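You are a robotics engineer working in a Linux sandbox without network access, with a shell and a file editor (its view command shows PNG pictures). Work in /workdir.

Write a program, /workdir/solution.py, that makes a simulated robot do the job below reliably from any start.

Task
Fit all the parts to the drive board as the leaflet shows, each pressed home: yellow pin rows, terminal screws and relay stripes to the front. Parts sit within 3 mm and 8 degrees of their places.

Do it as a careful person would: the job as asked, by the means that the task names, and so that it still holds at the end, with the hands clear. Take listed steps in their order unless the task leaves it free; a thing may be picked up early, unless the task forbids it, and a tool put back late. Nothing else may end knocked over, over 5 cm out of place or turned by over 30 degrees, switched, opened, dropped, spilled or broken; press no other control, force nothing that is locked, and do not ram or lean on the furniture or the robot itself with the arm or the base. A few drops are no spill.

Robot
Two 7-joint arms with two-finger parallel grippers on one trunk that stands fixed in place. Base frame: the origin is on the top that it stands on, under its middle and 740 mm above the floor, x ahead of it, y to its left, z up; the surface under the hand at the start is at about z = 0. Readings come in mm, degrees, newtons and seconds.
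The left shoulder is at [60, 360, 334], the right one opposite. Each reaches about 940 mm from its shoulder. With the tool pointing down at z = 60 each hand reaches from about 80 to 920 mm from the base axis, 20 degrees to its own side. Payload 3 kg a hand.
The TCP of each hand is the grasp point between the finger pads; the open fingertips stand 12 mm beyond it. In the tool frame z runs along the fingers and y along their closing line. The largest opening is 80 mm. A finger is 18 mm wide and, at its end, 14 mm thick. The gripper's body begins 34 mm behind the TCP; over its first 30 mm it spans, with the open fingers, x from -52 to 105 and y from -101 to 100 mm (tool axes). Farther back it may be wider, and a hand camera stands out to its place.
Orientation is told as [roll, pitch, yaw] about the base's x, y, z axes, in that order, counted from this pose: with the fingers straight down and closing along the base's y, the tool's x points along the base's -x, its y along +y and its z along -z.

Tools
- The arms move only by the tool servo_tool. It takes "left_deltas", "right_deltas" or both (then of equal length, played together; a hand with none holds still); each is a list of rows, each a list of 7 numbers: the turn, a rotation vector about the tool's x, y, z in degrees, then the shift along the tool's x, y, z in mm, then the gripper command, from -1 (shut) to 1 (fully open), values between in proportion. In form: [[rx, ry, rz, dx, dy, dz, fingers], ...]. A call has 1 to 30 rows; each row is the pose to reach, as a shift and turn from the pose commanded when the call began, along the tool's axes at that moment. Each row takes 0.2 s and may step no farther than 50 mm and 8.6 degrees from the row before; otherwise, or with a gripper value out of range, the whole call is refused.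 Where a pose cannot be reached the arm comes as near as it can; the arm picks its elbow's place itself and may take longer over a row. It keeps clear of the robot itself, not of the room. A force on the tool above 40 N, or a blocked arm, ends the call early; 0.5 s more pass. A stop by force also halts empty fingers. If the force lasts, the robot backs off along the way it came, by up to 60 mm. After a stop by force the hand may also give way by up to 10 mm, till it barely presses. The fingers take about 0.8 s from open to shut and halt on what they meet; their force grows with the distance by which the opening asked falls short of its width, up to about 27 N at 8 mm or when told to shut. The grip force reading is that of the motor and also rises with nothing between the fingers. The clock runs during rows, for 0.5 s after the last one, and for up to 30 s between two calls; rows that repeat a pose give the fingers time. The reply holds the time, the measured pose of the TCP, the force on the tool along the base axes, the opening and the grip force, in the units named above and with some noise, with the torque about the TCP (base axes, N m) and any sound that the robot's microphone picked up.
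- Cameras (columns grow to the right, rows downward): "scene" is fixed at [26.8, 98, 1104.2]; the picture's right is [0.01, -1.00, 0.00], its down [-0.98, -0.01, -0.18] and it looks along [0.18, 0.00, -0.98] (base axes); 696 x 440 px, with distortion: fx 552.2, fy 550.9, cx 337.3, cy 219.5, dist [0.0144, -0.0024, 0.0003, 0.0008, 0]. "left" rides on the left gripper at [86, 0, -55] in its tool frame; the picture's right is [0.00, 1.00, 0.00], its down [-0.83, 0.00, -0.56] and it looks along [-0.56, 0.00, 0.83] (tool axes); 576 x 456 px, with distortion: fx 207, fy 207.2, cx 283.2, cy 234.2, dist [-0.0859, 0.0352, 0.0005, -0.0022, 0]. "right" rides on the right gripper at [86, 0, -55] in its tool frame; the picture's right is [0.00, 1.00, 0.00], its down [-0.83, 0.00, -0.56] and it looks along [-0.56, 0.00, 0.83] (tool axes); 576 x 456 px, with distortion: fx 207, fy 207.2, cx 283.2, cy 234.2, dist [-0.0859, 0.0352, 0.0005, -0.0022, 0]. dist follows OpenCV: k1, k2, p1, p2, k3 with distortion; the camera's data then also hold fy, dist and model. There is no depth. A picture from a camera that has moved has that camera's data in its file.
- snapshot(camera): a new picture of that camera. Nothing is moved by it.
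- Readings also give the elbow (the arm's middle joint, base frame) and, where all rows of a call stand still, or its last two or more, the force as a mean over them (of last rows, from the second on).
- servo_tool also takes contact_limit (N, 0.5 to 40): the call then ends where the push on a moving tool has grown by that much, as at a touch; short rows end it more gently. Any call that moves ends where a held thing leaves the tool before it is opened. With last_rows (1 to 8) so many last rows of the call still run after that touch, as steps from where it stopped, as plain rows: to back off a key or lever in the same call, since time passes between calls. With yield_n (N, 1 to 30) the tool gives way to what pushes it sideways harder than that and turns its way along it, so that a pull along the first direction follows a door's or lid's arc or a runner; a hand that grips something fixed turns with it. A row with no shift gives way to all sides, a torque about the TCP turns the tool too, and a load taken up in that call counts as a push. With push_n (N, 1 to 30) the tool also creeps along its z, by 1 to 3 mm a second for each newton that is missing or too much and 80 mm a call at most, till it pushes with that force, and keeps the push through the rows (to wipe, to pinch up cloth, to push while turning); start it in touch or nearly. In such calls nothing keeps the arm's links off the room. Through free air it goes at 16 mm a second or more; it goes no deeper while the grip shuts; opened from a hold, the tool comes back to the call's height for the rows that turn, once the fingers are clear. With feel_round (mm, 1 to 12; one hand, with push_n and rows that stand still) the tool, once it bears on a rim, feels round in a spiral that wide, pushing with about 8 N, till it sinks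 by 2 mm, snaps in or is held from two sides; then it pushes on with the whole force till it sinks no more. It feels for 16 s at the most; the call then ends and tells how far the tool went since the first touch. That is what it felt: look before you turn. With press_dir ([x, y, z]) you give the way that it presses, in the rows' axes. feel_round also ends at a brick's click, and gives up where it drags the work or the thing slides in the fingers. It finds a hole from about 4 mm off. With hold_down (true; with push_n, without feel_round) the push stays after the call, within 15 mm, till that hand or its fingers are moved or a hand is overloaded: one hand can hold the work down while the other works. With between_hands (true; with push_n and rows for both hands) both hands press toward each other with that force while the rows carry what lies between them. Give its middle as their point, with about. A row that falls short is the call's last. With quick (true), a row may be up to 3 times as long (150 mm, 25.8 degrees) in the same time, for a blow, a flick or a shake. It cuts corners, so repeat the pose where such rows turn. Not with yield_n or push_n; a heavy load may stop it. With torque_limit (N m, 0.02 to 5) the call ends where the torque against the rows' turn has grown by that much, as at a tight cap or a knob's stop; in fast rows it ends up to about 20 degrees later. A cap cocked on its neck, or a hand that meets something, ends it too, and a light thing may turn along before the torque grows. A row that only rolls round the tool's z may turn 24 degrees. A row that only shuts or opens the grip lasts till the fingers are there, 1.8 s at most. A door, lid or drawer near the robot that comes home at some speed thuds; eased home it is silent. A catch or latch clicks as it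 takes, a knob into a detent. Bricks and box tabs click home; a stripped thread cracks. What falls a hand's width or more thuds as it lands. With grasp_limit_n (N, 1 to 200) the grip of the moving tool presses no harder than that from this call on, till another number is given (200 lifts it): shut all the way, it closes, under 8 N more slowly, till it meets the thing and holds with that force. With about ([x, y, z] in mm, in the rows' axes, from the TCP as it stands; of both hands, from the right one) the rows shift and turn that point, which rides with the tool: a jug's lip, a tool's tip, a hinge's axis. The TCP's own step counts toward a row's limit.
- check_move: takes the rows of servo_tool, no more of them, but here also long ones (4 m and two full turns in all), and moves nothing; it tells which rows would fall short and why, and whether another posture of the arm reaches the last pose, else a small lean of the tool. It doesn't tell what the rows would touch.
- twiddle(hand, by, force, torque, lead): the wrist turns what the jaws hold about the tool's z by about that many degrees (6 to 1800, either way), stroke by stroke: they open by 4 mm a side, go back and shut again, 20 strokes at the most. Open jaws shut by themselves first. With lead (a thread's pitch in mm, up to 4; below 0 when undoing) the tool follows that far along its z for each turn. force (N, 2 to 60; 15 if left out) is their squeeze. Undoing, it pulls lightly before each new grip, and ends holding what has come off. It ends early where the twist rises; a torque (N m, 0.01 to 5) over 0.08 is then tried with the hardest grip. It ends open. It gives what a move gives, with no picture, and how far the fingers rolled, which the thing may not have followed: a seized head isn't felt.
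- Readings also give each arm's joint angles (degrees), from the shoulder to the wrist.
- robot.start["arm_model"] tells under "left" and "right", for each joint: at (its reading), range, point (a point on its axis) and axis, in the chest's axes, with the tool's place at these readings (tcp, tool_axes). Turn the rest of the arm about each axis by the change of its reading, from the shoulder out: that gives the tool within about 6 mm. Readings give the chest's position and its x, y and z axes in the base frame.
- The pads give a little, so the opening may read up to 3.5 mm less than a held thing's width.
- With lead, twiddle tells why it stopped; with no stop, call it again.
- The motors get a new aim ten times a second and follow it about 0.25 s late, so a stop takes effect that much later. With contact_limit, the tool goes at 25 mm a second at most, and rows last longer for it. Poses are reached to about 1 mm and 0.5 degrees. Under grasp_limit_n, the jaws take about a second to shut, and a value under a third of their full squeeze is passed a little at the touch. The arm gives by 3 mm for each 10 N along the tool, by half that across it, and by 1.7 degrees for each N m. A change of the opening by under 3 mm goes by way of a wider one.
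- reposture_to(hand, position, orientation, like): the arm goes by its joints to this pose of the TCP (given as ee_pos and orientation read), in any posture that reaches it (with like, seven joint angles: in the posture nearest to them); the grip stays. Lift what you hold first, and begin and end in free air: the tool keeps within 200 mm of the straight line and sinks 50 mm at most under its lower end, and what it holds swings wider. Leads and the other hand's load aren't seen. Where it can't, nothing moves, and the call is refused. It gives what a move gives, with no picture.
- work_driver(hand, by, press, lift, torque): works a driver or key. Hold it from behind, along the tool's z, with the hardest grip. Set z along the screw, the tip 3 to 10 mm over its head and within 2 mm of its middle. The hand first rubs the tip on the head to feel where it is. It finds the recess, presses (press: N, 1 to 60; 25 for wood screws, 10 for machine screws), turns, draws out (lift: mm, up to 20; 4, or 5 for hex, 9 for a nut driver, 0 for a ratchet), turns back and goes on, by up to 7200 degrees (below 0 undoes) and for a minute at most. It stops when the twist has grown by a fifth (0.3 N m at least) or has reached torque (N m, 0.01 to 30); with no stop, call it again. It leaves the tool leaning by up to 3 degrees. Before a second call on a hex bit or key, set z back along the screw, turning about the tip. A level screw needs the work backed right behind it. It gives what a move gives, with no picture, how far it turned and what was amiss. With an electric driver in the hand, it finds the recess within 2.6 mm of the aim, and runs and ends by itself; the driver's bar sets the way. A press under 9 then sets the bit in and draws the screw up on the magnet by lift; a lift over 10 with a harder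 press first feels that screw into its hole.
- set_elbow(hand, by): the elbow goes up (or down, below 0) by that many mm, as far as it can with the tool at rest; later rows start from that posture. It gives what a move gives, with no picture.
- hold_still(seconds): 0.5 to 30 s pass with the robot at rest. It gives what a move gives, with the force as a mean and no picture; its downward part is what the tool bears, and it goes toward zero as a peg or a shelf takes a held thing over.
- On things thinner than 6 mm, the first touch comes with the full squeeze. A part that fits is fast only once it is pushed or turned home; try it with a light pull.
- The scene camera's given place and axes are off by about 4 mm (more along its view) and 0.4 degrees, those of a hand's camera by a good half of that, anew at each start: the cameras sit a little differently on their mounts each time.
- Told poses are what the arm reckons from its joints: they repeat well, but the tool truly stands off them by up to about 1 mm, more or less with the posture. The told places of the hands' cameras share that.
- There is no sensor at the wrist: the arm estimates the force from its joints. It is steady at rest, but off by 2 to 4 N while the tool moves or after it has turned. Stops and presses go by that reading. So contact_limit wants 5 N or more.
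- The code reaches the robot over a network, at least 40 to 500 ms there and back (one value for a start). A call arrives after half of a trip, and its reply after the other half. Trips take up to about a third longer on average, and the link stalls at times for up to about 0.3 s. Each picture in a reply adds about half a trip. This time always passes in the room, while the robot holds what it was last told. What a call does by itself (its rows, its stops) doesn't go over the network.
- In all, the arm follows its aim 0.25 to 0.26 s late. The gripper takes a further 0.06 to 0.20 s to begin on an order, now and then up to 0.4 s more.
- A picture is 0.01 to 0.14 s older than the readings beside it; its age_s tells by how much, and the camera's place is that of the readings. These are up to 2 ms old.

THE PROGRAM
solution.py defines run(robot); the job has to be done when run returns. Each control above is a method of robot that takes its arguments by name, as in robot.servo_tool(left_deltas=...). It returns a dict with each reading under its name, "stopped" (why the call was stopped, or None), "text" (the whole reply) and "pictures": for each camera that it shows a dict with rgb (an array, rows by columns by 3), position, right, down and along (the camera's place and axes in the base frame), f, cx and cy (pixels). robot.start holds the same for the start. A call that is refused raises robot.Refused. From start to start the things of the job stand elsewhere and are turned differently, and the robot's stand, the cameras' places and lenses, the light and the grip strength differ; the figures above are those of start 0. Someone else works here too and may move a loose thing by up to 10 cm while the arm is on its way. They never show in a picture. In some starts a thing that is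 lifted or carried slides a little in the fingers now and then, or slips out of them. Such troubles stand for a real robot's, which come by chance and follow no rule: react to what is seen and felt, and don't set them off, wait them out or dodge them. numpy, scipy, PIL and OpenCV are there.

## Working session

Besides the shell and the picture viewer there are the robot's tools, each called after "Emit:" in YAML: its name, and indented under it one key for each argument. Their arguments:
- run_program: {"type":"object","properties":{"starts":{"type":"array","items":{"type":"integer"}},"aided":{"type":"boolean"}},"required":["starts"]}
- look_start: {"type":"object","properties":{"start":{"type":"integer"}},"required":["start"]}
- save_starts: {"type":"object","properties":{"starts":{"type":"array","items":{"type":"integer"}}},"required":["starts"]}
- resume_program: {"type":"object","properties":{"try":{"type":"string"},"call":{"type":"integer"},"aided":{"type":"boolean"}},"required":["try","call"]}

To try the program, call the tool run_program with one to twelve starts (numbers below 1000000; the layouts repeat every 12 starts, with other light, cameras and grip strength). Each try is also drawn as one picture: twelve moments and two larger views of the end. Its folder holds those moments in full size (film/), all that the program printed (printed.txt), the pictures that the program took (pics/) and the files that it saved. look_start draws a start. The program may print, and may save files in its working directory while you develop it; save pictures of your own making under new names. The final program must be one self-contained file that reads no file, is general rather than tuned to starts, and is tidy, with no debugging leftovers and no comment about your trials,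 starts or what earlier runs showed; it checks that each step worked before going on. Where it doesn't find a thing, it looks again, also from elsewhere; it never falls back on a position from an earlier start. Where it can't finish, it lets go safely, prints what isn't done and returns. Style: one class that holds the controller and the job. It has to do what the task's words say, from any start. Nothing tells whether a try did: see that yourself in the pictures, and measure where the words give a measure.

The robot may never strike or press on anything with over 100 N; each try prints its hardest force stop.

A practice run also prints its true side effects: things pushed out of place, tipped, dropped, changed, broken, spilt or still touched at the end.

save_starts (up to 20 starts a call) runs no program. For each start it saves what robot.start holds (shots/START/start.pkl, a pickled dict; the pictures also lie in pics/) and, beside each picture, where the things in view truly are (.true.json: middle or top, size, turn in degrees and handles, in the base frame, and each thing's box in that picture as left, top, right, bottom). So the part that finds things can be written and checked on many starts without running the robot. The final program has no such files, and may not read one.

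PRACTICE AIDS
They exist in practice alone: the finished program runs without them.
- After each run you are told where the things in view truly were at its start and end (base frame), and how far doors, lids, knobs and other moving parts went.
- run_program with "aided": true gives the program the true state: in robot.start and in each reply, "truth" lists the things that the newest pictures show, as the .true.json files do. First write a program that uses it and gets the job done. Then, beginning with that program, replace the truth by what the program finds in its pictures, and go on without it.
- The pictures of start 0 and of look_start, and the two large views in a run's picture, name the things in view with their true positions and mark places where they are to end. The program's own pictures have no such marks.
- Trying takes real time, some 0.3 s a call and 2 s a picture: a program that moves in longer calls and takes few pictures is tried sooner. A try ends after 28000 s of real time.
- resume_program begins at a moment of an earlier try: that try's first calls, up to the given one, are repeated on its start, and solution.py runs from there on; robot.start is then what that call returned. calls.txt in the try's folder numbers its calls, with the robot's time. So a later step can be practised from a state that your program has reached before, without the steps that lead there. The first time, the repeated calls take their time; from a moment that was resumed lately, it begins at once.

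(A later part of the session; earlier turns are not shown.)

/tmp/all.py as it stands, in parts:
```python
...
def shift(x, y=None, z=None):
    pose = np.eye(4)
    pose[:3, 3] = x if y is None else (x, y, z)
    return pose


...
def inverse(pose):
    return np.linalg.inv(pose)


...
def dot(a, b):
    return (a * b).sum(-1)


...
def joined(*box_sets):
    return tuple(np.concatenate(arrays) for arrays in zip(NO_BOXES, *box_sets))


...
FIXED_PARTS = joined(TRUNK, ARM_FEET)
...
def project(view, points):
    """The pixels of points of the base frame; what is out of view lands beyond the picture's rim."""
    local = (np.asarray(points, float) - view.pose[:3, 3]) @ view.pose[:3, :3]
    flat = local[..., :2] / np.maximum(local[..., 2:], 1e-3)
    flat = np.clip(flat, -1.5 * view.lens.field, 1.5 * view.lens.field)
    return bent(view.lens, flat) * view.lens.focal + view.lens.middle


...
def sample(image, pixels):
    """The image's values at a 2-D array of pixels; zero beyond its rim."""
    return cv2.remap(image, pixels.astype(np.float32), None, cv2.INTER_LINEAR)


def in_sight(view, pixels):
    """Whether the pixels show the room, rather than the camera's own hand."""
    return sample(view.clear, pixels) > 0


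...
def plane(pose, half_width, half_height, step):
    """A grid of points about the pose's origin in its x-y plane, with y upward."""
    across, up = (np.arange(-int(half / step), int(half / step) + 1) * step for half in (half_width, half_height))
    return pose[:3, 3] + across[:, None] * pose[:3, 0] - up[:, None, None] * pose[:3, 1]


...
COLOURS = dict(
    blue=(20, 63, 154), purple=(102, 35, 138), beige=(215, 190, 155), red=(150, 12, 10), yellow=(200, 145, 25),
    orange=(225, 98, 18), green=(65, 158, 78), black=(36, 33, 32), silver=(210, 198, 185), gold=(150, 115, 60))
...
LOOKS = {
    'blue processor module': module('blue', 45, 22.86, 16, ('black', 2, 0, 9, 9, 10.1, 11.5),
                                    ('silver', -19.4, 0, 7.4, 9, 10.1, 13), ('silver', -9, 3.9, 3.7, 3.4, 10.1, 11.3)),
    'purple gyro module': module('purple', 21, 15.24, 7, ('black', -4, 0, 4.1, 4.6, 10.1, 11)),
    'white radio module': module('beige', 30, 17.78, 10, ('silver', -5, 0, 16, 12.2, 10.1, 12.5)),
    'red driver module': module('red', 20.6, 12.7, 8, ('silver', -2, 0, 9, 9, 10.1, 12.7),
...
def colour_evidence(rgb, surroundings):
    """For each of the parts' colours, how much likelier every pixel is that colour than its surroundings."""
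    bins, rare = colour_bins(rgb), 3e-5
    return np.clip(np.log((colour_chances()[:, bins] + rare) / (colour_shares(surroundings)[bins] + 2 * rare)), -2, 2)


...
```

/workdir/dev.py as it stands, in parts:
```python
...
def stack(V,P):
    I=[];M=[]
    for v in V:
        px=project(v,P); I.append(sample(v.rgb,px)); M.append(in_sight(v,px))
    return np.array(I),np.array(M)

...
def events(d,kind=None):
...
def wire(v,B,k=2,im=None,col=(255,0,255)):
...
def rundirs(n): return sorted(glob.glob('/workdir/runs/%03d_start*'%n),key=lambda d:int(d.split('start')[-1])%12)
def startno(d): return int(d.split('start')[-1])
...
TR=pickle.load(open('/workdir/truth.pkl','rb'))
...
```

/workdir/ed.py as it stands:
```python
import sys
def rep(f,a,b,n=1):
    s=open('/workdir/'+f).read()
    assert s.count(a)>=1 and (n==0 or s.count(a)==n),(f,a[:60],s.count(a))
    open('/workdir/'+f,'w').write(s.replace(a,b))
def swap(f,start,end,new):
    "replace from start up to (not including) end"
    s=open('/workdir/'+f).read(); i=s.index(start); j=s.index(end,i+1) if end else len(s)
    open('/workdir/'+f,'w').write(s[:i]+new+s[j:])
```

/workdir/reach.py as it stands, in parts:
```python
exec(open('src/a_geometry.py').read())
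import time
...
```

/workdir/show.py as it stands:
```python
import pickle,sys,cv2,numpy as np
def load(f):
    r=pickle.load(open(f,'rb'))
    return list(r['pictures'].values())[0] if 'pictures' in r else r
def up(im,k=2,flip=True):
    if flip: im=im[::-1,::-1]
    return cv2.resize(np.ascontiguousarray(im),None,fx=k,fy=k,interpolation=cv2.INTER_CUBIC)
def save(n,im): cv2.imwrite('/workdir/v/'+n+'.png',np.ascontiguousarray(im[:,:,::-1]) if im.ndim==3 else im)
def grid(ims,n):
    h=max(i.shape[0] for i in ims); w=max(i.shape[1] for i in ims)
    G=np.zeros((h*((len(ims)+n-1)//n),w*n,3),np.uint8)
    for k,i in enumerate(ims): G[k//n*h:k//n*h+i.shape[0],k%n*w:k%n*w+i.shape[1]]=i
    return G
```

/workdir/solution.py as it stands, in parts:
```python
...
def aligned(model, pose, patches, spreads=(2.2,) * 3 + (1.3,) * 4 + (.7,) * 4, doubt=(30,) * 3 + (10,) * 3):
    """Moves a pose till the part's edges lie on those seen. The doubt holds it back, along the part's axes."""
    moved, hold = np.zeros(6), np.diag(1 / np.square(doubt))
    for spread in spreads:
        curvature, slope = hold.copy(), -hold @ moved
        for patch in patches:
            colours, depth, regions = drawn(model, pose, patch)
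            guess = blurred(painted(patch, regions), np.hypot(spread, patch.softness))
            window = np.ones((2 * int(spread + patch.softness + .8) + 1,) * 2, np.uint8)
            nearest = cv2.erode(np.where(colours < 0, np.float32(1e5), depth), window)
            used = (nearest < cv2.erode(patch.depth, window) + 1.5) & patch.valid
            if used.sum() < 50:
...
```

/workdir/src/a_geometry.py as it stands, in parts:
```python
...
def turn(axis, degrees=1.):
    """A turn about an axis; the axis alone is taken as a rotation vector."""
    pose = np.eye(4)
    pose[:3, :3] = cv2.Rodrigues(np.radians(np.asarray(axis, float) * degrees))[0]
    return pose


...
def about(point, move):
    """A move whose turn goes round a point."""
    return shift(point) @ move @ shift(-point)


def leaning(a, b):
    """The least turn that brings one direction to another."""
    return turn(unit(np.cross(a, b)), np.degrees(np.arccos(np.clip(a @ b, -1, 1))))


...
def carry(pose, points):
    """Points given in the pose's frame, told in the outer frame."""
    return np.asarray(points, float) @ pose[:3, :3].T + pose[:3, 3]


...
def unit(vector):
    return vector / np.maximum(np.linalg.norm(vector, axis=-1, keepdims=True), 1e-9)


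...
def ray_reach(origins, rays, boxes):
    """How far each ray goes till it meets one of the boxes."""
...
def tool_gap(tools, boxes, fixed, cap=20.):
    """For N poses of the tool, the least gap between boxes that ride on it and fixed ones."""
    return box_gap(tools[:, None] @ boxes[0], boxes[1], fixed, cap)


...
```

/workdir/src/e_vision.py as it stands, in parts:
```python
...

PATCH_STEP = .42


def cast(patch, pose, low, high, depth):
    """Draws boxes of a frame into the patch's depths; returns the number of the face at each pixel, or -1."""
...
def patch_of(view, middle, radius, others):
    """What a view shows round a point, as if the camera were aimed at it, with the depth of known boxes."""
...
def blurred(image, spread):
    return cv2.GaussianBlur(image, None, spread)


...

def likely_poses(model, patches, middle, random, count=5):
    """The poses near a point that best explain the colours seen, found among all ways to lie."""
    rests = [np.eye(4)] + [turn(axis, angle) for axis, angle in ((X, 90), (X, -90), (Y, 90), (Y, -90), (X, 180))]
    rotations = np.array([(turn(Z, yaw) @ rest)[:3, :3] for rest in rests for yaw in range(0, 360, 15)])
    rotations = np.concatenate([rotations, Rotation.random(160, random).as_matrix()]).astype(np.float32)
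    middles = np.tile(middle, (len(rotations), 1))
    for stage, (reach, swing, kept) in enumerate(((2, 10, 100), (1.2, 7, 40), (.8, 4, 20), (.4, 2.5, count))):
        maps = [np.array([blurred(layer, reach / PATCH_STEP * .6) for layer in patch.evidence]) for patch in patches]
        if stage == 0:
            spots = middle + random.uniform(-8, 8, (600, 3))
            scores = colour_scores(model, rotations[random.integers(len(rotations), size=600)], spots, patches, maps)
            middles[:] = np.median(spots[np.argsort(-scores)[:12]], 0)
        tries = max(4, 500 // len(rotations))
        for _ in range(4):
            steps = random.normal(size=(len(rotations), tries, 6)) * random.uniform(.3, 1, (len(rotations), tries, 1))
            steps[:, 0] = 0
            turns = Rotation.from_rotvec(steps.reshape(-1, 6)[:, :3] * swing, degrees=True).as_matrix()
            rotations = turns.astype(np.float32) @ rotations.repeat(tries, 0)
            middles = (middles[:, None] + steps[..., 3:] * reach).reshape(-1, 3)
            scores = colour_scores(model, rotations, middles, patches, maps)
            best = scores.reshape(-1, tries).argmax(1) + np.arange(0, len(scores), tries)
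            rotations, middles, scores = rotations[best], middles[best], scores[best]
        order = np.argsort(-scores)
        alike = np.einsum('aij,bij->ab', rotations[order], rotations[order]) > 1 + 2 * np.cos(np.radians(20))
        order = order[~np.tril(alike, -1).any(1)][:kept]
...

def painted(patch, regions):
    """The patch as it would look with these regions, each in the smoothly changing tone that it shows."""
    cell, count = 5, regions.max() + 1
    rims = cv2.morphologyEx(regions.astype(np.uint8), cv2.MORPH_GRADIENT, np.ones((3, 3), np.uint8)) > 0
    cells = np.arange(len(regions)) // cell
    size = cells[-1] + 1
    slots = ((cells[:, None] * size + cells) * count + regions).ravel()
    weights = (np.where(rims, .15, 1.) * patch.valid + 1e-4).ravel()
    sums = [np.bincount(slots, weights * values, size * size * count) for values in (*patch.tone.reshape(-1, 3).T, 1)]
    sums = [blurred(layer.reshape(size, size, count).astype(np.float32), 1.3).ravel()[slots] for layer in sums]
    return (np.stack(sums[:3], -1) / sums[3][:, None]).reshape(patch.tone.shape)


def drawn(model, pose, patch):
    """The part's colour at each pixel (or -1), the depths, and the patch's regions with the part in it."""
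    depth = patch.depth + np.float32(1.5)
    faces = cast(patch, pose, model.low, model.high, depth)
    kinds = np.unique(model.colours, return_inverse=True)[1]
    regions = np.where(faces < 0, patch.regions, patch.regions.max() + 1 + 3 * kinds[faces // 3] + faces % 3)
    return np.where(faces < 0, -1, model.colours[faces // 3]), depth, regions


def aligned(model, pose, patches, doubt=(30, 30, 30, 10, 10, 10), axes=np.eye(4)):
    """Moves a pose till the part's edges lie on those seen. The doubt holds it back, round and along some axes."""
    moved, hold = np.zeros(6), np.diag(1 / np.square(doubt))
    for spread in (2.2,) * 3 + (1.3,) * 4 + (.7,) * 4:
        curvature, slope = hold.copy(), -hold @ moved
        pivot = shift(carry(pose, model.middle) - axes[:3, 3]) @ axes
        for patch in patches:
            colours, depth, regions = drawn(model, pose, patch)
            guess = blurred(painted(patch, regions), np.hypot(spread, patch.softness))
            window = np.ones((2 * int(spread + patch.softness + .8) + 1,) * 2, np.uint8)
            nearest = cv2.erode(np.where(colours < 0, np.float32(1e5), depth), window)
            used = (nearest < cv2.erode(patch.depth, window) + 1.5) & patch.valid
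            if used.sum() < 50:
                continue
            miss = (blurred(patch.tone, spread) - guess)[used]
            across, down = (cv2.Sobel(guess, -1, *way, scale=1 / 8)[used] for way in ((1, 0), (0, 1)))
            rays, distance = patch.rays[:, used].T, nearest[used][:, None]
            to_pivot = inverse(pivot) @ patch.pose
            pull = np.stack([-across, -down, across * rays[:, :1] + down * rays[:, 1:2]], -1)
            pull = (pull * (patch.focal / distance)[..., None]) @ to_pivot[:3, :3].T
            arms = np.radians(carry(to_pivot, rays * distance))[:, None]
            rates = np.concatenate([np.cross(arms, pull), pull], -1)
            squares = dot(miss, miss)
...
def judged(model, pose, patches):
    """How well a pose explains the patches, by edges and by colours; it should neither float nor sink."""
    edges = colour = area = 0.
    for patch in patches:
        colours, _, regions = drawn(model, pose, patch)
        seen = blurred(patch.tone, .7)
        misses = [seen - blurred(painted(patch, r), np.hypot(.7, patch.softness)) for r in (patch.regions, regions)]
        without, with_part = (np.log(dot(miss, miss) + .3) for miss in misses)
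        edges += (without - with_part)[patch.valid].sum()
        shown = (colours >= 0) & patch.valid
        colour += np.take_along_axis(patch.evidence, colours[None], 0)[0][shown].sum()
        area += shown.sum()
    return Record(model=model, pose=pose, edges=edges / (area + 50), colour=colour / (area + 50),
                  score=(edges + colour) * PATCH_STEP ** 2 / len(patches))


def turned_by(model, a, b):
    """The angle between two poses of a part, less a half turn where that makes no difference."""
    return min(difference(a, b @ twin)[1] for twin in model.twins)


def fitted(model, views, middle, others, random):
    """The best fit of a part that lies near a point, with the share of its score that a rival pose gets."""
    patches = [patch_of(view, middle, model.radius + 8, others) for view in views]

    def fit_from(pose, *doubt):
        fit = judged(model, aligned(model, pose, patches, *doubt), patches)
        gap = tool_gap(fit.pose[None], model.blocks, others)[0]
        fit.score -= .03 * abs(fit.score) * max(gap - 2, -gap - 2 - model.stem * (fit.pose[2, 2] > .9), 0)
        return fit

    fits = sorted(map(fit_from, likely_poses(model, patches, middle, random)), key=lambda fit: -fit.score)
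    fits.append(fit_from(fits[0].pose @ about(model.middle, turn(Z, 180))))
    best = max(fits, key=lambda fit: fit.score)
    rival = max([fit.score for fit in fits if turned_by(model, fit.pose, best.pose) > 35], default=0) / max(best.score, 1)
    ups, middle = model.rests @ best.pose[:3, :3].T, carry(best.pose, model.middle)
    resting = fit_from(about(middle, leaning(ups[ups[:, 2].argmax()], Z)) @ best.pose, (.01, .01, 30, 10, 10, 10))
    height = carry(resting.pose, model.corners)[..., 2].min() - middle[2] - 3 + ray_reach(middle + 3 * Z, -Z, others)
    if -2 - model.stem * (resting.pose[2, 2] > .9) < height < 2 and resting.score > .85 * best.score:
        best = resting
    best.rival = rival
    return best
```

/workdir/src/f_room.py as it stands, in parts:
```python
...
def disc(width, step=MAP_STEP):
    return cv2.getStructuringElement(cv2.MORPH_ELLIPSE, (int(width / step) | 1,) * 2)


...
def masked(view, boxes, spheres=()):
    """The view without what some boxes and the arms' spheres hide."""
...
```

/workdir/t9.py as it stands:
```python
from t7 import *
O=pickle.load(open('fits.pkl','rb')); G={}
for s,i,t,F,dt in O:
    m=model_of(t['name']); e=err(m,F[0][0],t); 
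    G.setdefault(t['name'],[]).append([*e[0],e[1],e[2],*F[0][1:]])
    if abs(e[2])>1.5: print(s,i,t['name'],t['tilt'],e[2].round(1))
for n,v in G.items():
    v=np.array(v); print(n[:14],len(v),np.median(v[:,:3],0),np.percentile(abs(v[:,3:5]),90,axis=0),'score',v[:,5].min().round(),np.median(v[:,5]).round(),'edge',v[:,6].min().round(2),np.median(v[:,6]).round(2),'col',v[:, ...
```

View /workdir/v/a.png

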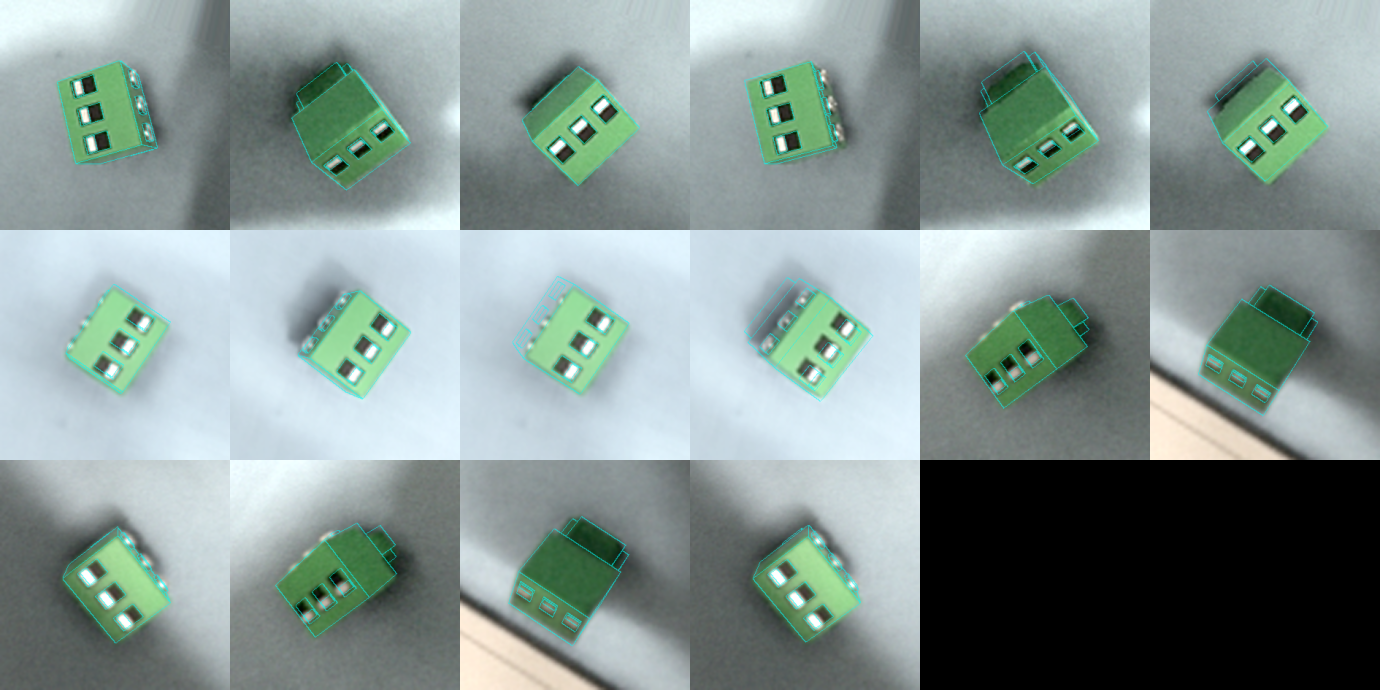

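```bash
cd /workdir && cat > a.py <<'EOF'
from ed import *
f='src/e_vision.py'
swap(f,'def likely_poses(','    middles = np.tile','''def likely_poses(model, patches, middle, random, count, resting):
    """The poses near a point that best explain the colours seen, among those that rest level or among all."""
    rotations = np.array([(turn(Z, yaw) @ leaning(up, Z))[:3, :3] for up in model.rests for yaw in range(0, 360, 20)]
                         if resting else Rotation.random(250, random).as_matrix(), np.float32)
''')
rep(f,"(.8, 4, 20), (.4, 2.5, count))","(.8, 4, 24), (.4, 2.5, count))")
rep(f,"            steps[:, 0] = 0\n","            steps[:, 0] = steps[..., :2 * resting] = 0\n")
swap(f,'def painted(','def drawn','''def painted(tone, valid, regions):
    """A patch as it would look with these regions, each in the smoothly changing tone that it shows."""
    cell, count = 5, regions.max() + 1
    rims = cv2.morphologyEx(regions.astype(np.uint8), cv2.MORPH_GRADIENT, np.ones((3, 3), np.uint8)) > 0
    cells = np.arange(len(regions)) // cell
    size = cells[-1] + 1
    slots = ((cells[:, None] * size + cells) * count + regions).ravel()
    weights = (np.where(rims, .15, 1.) * valid + 1e-4).ravel()
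    sums = [np.bincount(slots, weights * layer, size * size * count) for layer in (1, *tone.reshape(len(slots), -1).T)]
    sums = [blurred(layer.reshape(size, size, count).astype(np.float32), 1.3).ravel()[slots] for layer in sums]
    return (np.stack(sums[1:], -1) / sums[0][:, None]).reshape(tone.shape)


''')
rep(f,'''def aligned(model, pose, patches, doubt=(30, 30, 30, 10, 10, 10), axes=np.eye(4)):''','''def aligned(model, pose, patches, spreads, doubt, axes=np.eye(4)):''')
rep(f,"for spread in (2.2,) * 3 + (1.3,) * 4 + (.7,) * 4:","for spread in spreads:")
rep(f,'''            guess = blurred(painted(patch, regions), np.hypot(spread, patch.softness))
''','''            tone = np.dstack([patch.tone, KK * patch.evidence[model.colours[0]]])
            guess = painted(tone, patch.valid, regions)
            np.maximum(guess[..., 3], KK * K2, out=guess[..., 3], where=colours == model.colours[0])
            np.minimum(guess[..., 3], K3, out=guess[..., 3], where=colours < 0)
            guess = blurred(guess, np.hypot(spread, patch.softness))
''')
rep(f,"miss = (blurred(patch.tone, spread) - guess)[used]","miss = (blurred(tone, spread) - guess)[used]")
rep(f,"        misses = [seen - blurred(painted(patch, r), np.hypot(.7, patch.softness)) for r in (patch.regions, regions)]\n","""        misses = [seen - blurred(painted(patch.tone, patch.valid, split), np.hypot(.7, patch.softness))
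                  for split in (patch.regions, regions)]
""")
rep(f,"PATCH_STEP = .42\n","""PATCH_STEP = .42
COARSE, FINE = (3., 2.2, 2.2, 1.5), (1.3,) * 3 + (.7,) * 4
KK,K2,K3=eval(__import__('os').environ.get('KK','.5,1,0'))
""")
swap(f,'def fitted(',None,'''def fitted(model, views, middle, others, random):
    """The best fit of a part that lies near a point, with the share of its score that a rival pose gets."""
    patches = [patch_of(view, middle, model.radius + 8, others) for view in views]

    def fit_from(pose, resting, spreads):
        pose = aligned(model, pose, patches, spreads, (.01 if resting else 30,) * 2 + (30, 10, 10, 10))
        fit, above = judged(model, pose, patches), carry(pose, model.middle) + 3 * Z
        gap = tool_gap(pose[None], model.blocks, others)[0]
        height = carry(pose, model.corners)[..., 2].min() - above[2] + ray_reach(above, -Z, others)
        amiss = max(gap - 2, -gap - 2 - model.stem * (pose[2, 2] > .9), 0)
        fit.resting = bool(resting and height < 2)
        fit.score += abs(fit.score) * (.12 * fit.resting - .03 * amiss)
        return fit

    fits = [fit_from(pose, resting, COARSE) for count, resting in ((10, True), (4, False))
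            for pose in likely_poses(model, patches, middle, random, count, resting)]
    fits.sort(key=lambda fit: -fit.score)
    fits = [fit_from(fit.pose, fit.resting, FINE) for fit in fits[:3]]
    best = max(fits, key=lambda fit: fit.score)
    fits += [fit_from(best.pose @ about(model.middle, turn(Z, 180)), best.resting, FINE), fit_from(best.pose, False, FINE)]
    best = max(fits, key=lambda fit: fit.score)
    rivals = [fit.score for fit in fits if turned_by(model, fit.pose, best.pose) > 35]
    best.rival = max(rivals, default=0) / max(best.score, 1)
    return best
''')
rep('src/a_geometry.py',"return turn(unit(np.cross(a, b)), np","return turn(unit(np.cross(a + 1e-7 * (X + Y), b)), np")
EOF
python3 a.py; time python3 t7.py; python3 t9.py
```

```text
81 12 red driver m [394.0, 635.0, 7.0] 90 [ 0.2 -0.4 -1.7] y-72 t-0 ['602']
172 1 2.262868226960648
74 2 blue blade fuse 90 1.6
75 10 blue processor module 38 -2.4
78 2 red driver module 71 5.4
78 6 yellow blade fuse 90 1.9
80 13 red driver module 170 -5.9
red driver mod 34 [-0.13 -0.03  0.05] [1.21 0.28] score 602.0 893.0 edge 0.82 1.42 col 0.5 0.92 rival [0.68 0.71 0.74]
purple gyro mo 11 [-0.03 -0.17  0.61] [0.59 0.  ] score 769.0 1067.0 edge 0.86 1.18 col 1.11 1.29 rival [0.75 0.76 0.8 ]
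white radio mo 11 [-0.15 -0.19  0.15] [0.42 0.  ] score 1515.0 1838.0 edge 0.92 1.04 col 1.41 1.75 rival [0.75 0.77 0.84]
blue processor 10 [-0.08 -0.13 -0.53] [0.53 0.86] score 2325.0 2938.0 edge 1.31 1.57 col 1.05 1.19 rival [0.55 0.56 0.56]
green terminal 36 [-0.13 -0.05 -0.17] [1.24 0.  ] score 791.0 1029.0 edge 0.74 1.53 col 1.17 1.56 rival [0.82 0.83 0.87]
yellow blade f 12 [-0.11 -0.07  0.16] [0.87 0.73] score 967.0 1112.0 edge 1.51 1.99 col 1.06 1.7 rival [0. 0. 0.]
black relay 22 [-0.44  0.   -0.64] [1.55 0.  ] score 1486.0 1885.0 edge 0.96 1.33 col 0.16 1.01 rival [0.9  0.91 0.91]
orange termina 12 [-0.14 -0.   -0.32] [1.58 0.  ] score 828.0 914.0 edge 1.55 2.01 col 1.21 1.57 rival [0.8  0.83 0.83]
red blade fuse 12 [0.22 0.08 0.27] [0.84 0.73] score 718.0 1162.0 edge 1.42 2.11 col 1.33 1.63 rival [0. 0. 0.]
blue blade fus 12 [ 0.03 -0.16 -0.06] [0.91 0.73] score 846.0 993.0 edge 1.12 1.88 col 0.86 1.72 rival [0. 0. 0.]
real	3m25.472s
user	6m11.745s
sys	0m28.169s
```

```bash
cd /workdir; time python3 t6.py
```

```text
0 blu 1.3,1.3/-0.9,-1.1/b23 pur 1.3/-1.1,-1.1/b27 bei 1.9/1.6,1.5/b39 red -0.9,-0.8,0.2,-0.5/-0.4,-0.6/b23 yel 0.3/-0.5,-0.6/b25 ora 1.1/-0.5,-0.5/b22 gre 1.6,1.5,1.4/-1.1,-1.1/b32 bla 0.6,1.5/1.1,1.0/b36 4s
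1 blu 1.3,1.2/-0.8,-1.1/b28 pur 1.3/-1.1,-1.1/b29 bei 1.9/1.3,1.2/b36 red -1.0,0.4,-0.1,1.4/-0.6,-0.8/b24 yel 0.8/-0.3,-0.3/b22 ora 0.6/-0.5,-0.7/b24 gre 1.4,1.5,1.2/-1.1,-1.1/b30 bla -9.0,0.6/2.0,1.6/b33 5s
2 blu 1.5,1.4/-0.8,-1.1/b24 pur 1.3/-1.1,-1.1/b26 bei 1.8/1.4,1.4/b40 red 0.1,-0.4,-0.6,0.9/-0.7,-0.8/b25 yel 1.1/0.6,0.1/b17 ora 0.6/-0.0,-0.1/b23 gre 1.2,1.4,1.3/-1.0,-1.0/b29 bla 1.7,1.2/1.2,1.1/b36 4s
3 blu 0.9,1.2/-0.8,-0.9/b29 pur 1.4/-0.8,-1.1/b28 bei 1.9/1.1,1.0/b39 red -0.3,-0.3,-0.3,1.4/-0.9,-1.1/b27 yel 1.4/-0.2,-0.3/b19 ora 1.0/-0.4,-0.6/b24 gre 1.4,1.4,1.1/-0.7,-1.0/b33 bla 1.9,1.0/1.5,1.5/b35 4s
4 blu 0.9,-0.2/-0.7,-1.1/b26 pur 1.2/-1.1,-1.1/b28 bei 2.0/1.6,1.4/b41 red -0.6,-0.2,0.1,1.1/-0.6,-0.7/b26 yel 1.0/-0.1,-0.5/b20 ora 0.9/-0.4,-0.7/b22 gre 1.3,1.5,1.6/-1.0,-1.0/b32 bla 1.7,1.2/1.2,0.9/b32 5s
5 blu 1.2,1.2/-0.8,-1.1/b29 pur 1.5/-1.1,-1.1/b31 bei 1.5/1.2,1.1/b41 red 0.3,-0.2,-0.8,1.0/-1.0,-1.0/b25 yel 1.0/0.1,-0.3/b18 ora 0.6/-0.5,-0.6/b26 gre 1.5,1.6,1.5/-0.9,-1.0/b34 bla -9.0,1.4/1.2,1.1/b28 4s
6 blu 1.0,1.3/-0.8,-1.1/b24 pur 1.3/-1.1,-1.1/b26 bei 1.9/1.9,1.6/b44 red -0.2,-0.3,-0.1,0.7/-0.3,-0.6/b28 yel 0.7/0.0,-0.4/b21 ora 1.1/-0.2,-0.5/b21 gre 1.5,1.5,1.5/-1.0,-1.1/b25 bla 0.9,1.0/1.2,1.1/b35 4s
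7 blu 0.5,-9.0/-0.7,-1.1/b20 pur 1.5/-1.1,-1.2/b23 bei 1.9/1.4,1.3/b38 red -0.5,0.1,1.3,-0.1/-0.7,-0.8/b22 yel 1.3/-0.5,-0.6/b18 ora 1.0/-0.2,-0.4/b20 gre 1.2,1.5,1.0/-1.0,-1.1/b34 bla 1.0,0.9/1.4,1.3/b35 5s
8 blu 0.6,0.7/-0.6,-1.1/b28 pur 1.5/-1.1,-1.1/b27 bei 1.9/1.9,1.6/b32 red -0.9,-0.5,-0.3,1.2/-0.9,-1.0/b27 yel 1.3/0.4,-0.1/b20 ora 0.7/0.2,-0.4/b21 gre 1.3,1.2,1.4/-0.9,-1.0/b34 bla 1.8,1.7/1.3,1.0/b25 4s
9 blu 0.9,1.0/-0.8,-1.1/b30 pur 1.4/-1.1,-1.1/b31 bei 1.9/1.6,1.6/b41 red -0.6,-1.0,-0.3,1.2/-0.4,-0.7/b27 yel 1.3/-0.5,-0.6/b18 ora 1.1/-0.3,-0.4/b20 gre 1.4,1.3,1.3/-1.1,-1.1/b25 bla 1.1,1.6/1.7,1.7/b30 4s
10 blu 1.3,1.5/-0.5,-0.8/b25 pur 1.3/-0.9,-0.9/b28 bei 1.8/1.5,1.4/b39 red 0.1,-0.5,-0.3,1.2/-0.9,-0.9/b27 yel 1.0/1.1,-0.5/b19 ora 1.2/0.2,-0.2/b25 gre 1.3,1.4,1.0/-0.4,-0.7/b32 bla 0.7,1.6/0.7,0.6/b24 4s
11 blu 1.4,-0.1/-0.9,-1.0/b30 pur 1.5/-1.0,-1.1/b33 bei 1.8/1.7,1.3/b37 red -0.2,-0.5,-0.2,-0.4/-0.9,-1.0/b27 yel 1.3/0.4,-0.1/b18 ora 1.0/-0.4,-0.6/b25 gre 1.2,1.3,1.5/-1.0,-1.0/b31 bla 1.6,0.8/1.3,0.9/b33 4s
real	0m59.838s
user	1m0.241s
sys	0m1.844s
```

View /workdir/v/a.png

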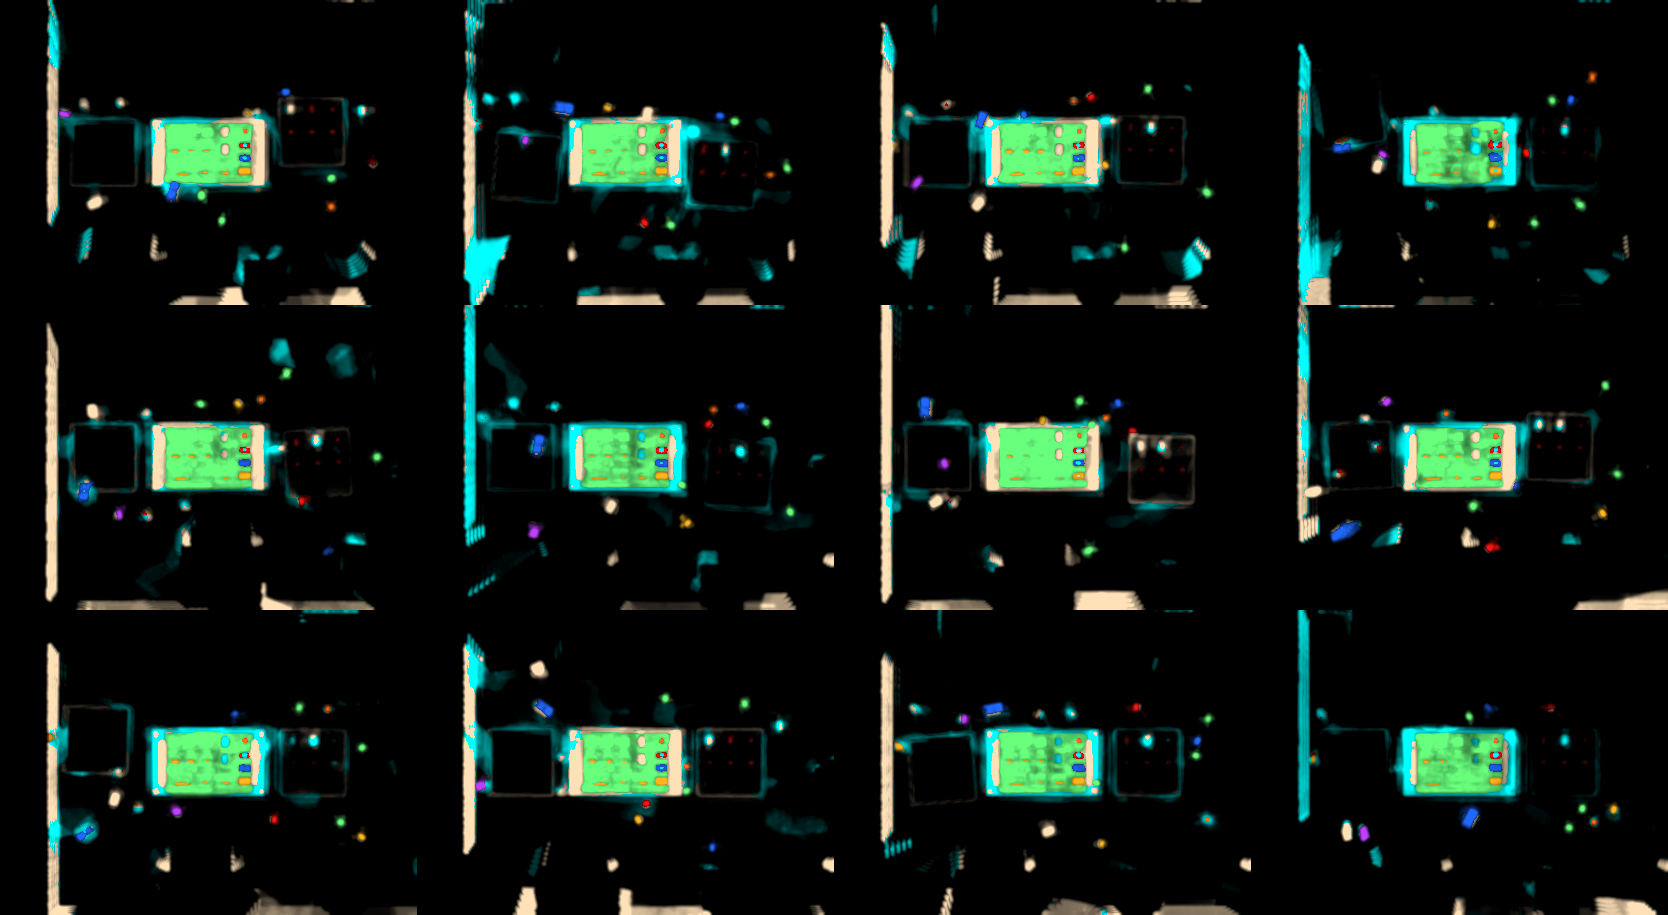

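```bash
cd /workdir && cat >> src/f_room.py <<'EOF'


def sightings(views, board, hiding):
    """For each of the parts' colours, the spots where the views agree on a small patch of it, the plainest first."""
    step, heights = 2.5, np.array([3, 10, 17, 24, 31])
    cells = plane(shift(*board[:2, 3], 0), 400, 560, step)
    totals = np.full((len(heights), *cells.shape[:2], len(COLOURS)), -.04, np.float32)
    weights = np.full_like(totals[..., :1], .02)
    for view in views:
        view, away = masked(view, hiding), cells - view.pose[:3, 3]
        evidence = np.dstack(colour_evidence(blurred(view.rgb, .6), view.rgb[view.clear > 0]))
        for total, weight, height in zip(totals, weights, heights):
            pixels = project(view, cells + height * Z)
            near = (in_sight(view, pixels) * (1e5 / dot(away, away)) ** 2)[..., None].astype(np.float32)
            total += near * sample(evidence, pixels)
            weight += near
    layers = np.array([blurred(layer, 1.1) for layer in totals / weights])
    best, found = layers.max(0), {}
    ends = [(turn(Z, angle)[:2, 0] * 32 / step).round().astype(int) for angle in range(0, 180, 30)]
    lines = np.max([np.minimum(np.roll(best, end, (0, 1)), np.roll(best, -end, (0, 1))) for end in ends], 0)
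    for index, colour in enumerate(COLOURS):
        plainness = blurred((best - lines)[..., index], 1.)
        peaks = (plainness == cv2.dilate(plainness, disc(30, step))) & (plainness > .35)
        spots = cells[peaks] + heights[layers[:, peaks, index].argmax(0), None] * Z
        found[colour] = spots[np.argsort(-plainness[peaks])]; found[colour+'v']=np.sort(plainness[peaks])[::-1]
    return found
EOF
cat > t6.py <<'EOF'
from dev import *
from multiprocessing import Pool
def job(d):
    e=events(d,'survey')[0]; L=startno(d)%12; t=time.time()
    S=sightings(e.near,e.board,joined((FIXED_PARTS[0],FIXED_PARTS[1]+4),e.clutter)); out=[]
    for c in list(COLOURS)[:8]:
        P,v=S[c],S[c+'v']
        T=[t for t in TR[L] if t['name'] in LOOKS and LOOKS[t['name']][0][0]==c]
        D=np.array([np.hypot(*(P[:,:2]-t['centre'][:2]).T) for t in T]).reshape(len(T),-1)
        A=np.array([np.hypot(*(P[:,:2]-t['centre'][:2]).T) for t in TR[L] if t['name'] in LOOKS])
        onb=(np.abs(carry(inverse(e.board),P)[:,:2])<(112,75)).all(1)
        false=(A.min(0)>20)
        out.append('%s %s/%s/b%.1f'%(c[:3],','.join('%.1f'%v[x<15].max(initial=-9) for x in D),','.join('%.1f'%x for x in v[false&~onb][:3]),v[false&onb].max(initial=0)))
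    print(L,' '.join(out),'%.0fs'%(time.time()-t)); return S
if __name__=='__main__': pickle.dump(Pool(2).map(job,rundirs(15)),open('sight.pkl','wb'))
EOF
python3 t6.py
```

```text
2 blu 3.6,3.5//b2.0 pur 3.4//b0.9 bei 3.5/3.7,3.6,3.0/b1.8 red 2.3,1.8,1.5,3.1/1.2,1.1,1.1/b2.3 yel 3.0/0.5,0.4/b3.0 ora 2.8/0.5,0.4,0.4/b3.0 gre 3.3,3.4,3.2/0.6,0.5,0.5/b2.7 bla 2.8,2.7/2.9,2.6,2.5/b1.7 4s
3 blu -9.0,3.3/0.5,0.4/b1.8 pur 3.4/0.8,0.5/b1.0 bei 3.3/2.8,2.4,2.1/b1.4 red 1.7,1.9,1.7,3.4/0.9,0.9,0.8/b2.4 yel 3.4//b2.7 ora 3.2//b2.7 gre 3.4,3.4,3.1/1.5,0.6/b2.4 bla 3.1,2.8/3.3,2.7,2.5/b2.0 4s
4 blu 2.9,1.9//b1.9 pur 3.4/0.4/b1.0 bei 3.3/3.2,2.9,2.9/b1.5 red 1.6,1.9,2.3,3.1/1.4,1.3,1.3/b2.2 yel 3.0//b2.7 ora 3.1/0.4/b3.1 gre 3.3,3.0,3.5/0.7/b2.6 bla 2.6,2.9/2.8,2.6,2.6/b1.6 5s
5 blu 3.7,3.3/0.4,0.4/b1.9 pur 3.6/0.4,0.4,0.4/b0.9 bei 3.3/2.9,2.8,2.6/b1.3 red 2.5,1.9,1.5,3.0/1.0,0.9,0.9/b2.3 yel 3.1/0.4,0.4/b2.6 ora 2.8/0.4,0.4/b2.9 gre 3.5,3.3,3.6/0.7,0.5,0.5/b2.4 bla 1.1,2.9/3.0,2.8,2.7/b1.7 5s
10 blu 3.2,3.6/1.4,0.4,0.4/b1.9 pur 3.4/1.3,0.4,0.4/b1.0 bei 3.6/3.6,2.9,2.9/b1.4 red 2.4,1.7,1.9,3.3/1.2,1.0,1.0/b2.2 yel 3.0/1.3,0.6,0.5/b2.5 ora 3.3/1.3,0.4,0.4/b3.0 gre 3.3,3.0,3.0/1.7,0.7,0.5/b2.8 bla 2.1,2.7/2.9,2.7,2.3/b1.7 5s
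11 blu 3.4,2.0/1.1,0.4,0.4/b1.9 pur 3.7/1.0,0.5,0.5/b1.0 bei 3.0/3.6,3.5,3.0/b1.4 red 1.8,1.7,1.9,1.7/1.0,0.9,0.9/b2.3 yel 3.3/0.7,0.4,0.4/b2.5 ora 3.0/0.7,0.4,0.4/b2.8 gre 3.0,3.3,3.3/1.2,0.4,0.4/b2.6 bla 2.7,2.3/3.7,3.5,3.3/b1.7 5s
0 blu 3.1,3.5//b1.7 pur 3.4//b0.9 bei 3.2/3.5,3.4,3.2/b2.0 red 1.3,1.3,2.1,1.5/1.5,1.5,1.4/b2.2 yel 2.0//b2.7 ora 3.2//b2.7 gre 3.3,3.5,3.3/0.4/b2.6 bla 2.1,2.2/2.8,2.4,2.3/b1.7 4s
1 blu 3.6,3.2/0.5,0.4/b1.8 pur 3.4/0.5,0.4/b0.9 bei 3.7/3.2,3.2,2.9/b1.7 red 1.2,2.6,2.1,3.6/1.3,1.3,1.1/b2.2 yel 2.8/1.6,0.4/b2.8 ora 2.7/1.2,0.4/b2.7 gre 3.3,3.5,3.2/0.7,0.7/b2.5 bla 1.3,2.4/3.1,2.9,2.8/b1.8 4s
6 blu 3.0,3.4//b1.7 pur 3.5//b0.9 bei 3.0/3.5,3.5,3.3/b2.0 red 1.9,1.9,1.9,2.8/1.9,1.4,1.4/b2.2 yel 2.5//b2.5 ora 3.0/0.4/b2.8 gre 2.8,3.3,3.4/0.4/b2.4 bla 1.9,2.8/3.2,1.9,1.8/b1.7 4s
7 blu 2.4,-9.0/2.5,0.7/b2.1 pur 3.6/0.6/b1.0 bei 2.7/3.1,2.9,2.8/b1.7 red 1.7,2.2,3.4,2.1/1.4,1.4,1.1/b2.2 yel 3.3/1.4,0.9/b2.9 ora 3.1/0.9,0.8/b3.2 gre 3.3,3.4,3.1/1.0,0.7,0.5/b2.4 bla 2.0,2.4/2.6,2.1,2.1/b1.7 4s
8 blu 2.9,-9.0/0.4/b2.1 pur 3.6/0.4/b0.9 bei 3.1/3.5,3.0,2.6/b1.6 red 2.2,1.6,1.9,3.3/1.1,1.0,0.9/b2.4 yel 3.4/0.5/b2.7 ora 2.9/0.4/b3.0 gre 3.4,3.2,3.5/0.7,0.4/b2.4 bla 1.8,3.6/2.9,2.8,2.0/b2.2 5s
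9 blu 3.1,3.1/0.7,0.4/b2.0 pur 3.6/0.7,0.4/b1.0 bei 3.6/3.6,3.5,3.3/b2.3 red 1.5,1.6,1.7,3.2/1.7,1.4,1.3/b2.3 yel 3.4/1.0,0.4/b2.9 ora 3.1/0.9,0.4/b3.2 gre 3.5,3.1,3.3/1.2,0.4/b2.4 bla 2.4,2.6/2.8,2.7,2.5/b1.7 5s
```

```bash
cd /workdir && cat > a.py <<'EOF'
from dev import *
SS=pickle.load(open('sight.pkl','rb')); ims=[]
for d,S in zip(rundirs(15),SS):
    L=startno(d)%12; e=events(d,'survey')[0]
    for c in ('beige','black'):
        P,v=S[c],S[c+'v']
        A=np.array([np.hypot(*(P[:,:2]-t['centre'][:2]).T) for t in TR[L] if t['name'] in LOOKS]); false=(A.min(0)>20)&(v>2)
        print(L,c,P[false].round().astype(int).tolist()[:7])
    if L in (0,11):
        for p in ((60,260,0),(60,0,0)):
            V=min(e.near,key=lambda v:np.linalg.norm(v.pose[:3,3]-p)); ims.append(wire(V,FIXED_PARTS,1))
save('a',grid(ims,2))
EOF
python3 a.py
```

```text
0 beige [[713, -267, 24], [705, -157, 31], [158, 538, 3], [-32, 73, 31], [-72, 65, 17], [-80, 88, 3], [-30, -222, 31]]
0 black [[158, 535, 3], [125, 438, 31], [80, 443, 3], [68, -25, 17], [70, 455, 3], [18, -227, 3], [13, 60, 3]]
1 beige [[-72, 58, 31], [720, 418, 17], [-80, 245, 24], [-12, 485, 31], [715, 313, 24], [73, -275, 10], [20, 553, 3]]
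1 black [[98, 445, 31], [720, 410, 17], [10, -220, 3], [373, -35, 10]]
2 beige [[705, -233, 31], [705, -158, 31], [95, 537, 3], [632, 537, 3], [245, 10, 3], [587, 520, 31], [-75, 60, 24]]
2 black [[20, -243, 3], [630, 535, 3], [35, 480, 3], [55, -223, 31], [255, 260, 17], [65, 45, 10]]
3 beige [[720, -152, 17], [0, 233, 31], [720, -220, 17], [250, 8, 3]]
3 black [[577, 535, 3], [245, 10, 3], [545, 520, 31], [710, -230, 24], [-48, 495, 3], [330, 100, 17]]
4 beige [[70, 445, 10], [-130, 242, 31], [-110, 232, 17], [662, 255, 24], [-68, 787, 10], [-53, 247, 31], [545, 772, 31]]
4 black [[-108, 235, 31], [662, 255, 24], [62, 22, 17], [-130, 202, 3], [552, 202, 3], [-130, 242, 24]]
5 beige [[712, 460, 24], [62, -273, 10], [700, -145, 31], [392, 107, 10], [65, 272, 10], [-70, -183, 3], [-28, -153, 31]]
5 black [[112, 635, 3], [135, 600, 31], [697, -143, 31], [720, 462, 17], [715, 630, 17], [-13, 615, 10], [705, -88, 24]]
6 beige [[720, -60, 17], [702, 527, 31], [720, 47, 17], [-73, 107, 10], [-73, 235, 10], [700, 37, 31], [-23, 232, 31]]
6 black [[700, 527, 31]]
7 beige [[58, 265, 10], [73, 688, 3], [-130, -7, 3], [-112, -250, 31], [670, 595, 17], [663, 473, 24], [95, 650, 31]]
7 black [[73, 453, 3], [-127, -132, 17], [670, 598, 17]]
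8 beige [[680, 110, 31], [720, -8, 17], [602, 732, 10], [392, 472, 10], [-80, 225, 31], [392, 207, 3], [-10, 210, 31]]
8 black [[680, 110, 31], [720, -13, 17], [380, 297, 24], [140, 742, 3]]
9 beige [[712, -62, 24], [62, 273, 10], [715, -147, 24], [-65, 233, 31], [-8, 483, 31], [65, -272, 10], [-63, 486, 24]]
9 black [[-58, 228, 31], [-80, 216, 31], [720, -49, 17], [605, 638, 3]]
10 beige [[65, 270, 17], [705, -117, 31], [62, -275, 3], [125, 580, 31], [705, 30, 31], [-55, 488, 10], [-73, 490, 3]]
10 black [[122, 575, 31], [90, 633, 3], [-78, -40, 31], [-63, 80, 10], [705, -115, 31], [577, 630, 10]]
11 beige [[-75, -228, 24], [-80, 245, 31], [-33, -198, 31], [62, 272, 10], [-35, 240, 31], [-25, -113, 31], [65, -273, 10]]
11 black [[720, 522, 17], [-80, -233, 24], [720, 575, 17], [-80, 247, 31], [185, 630, 10], [700, 635, 3], [-38, -213, 31]]
```

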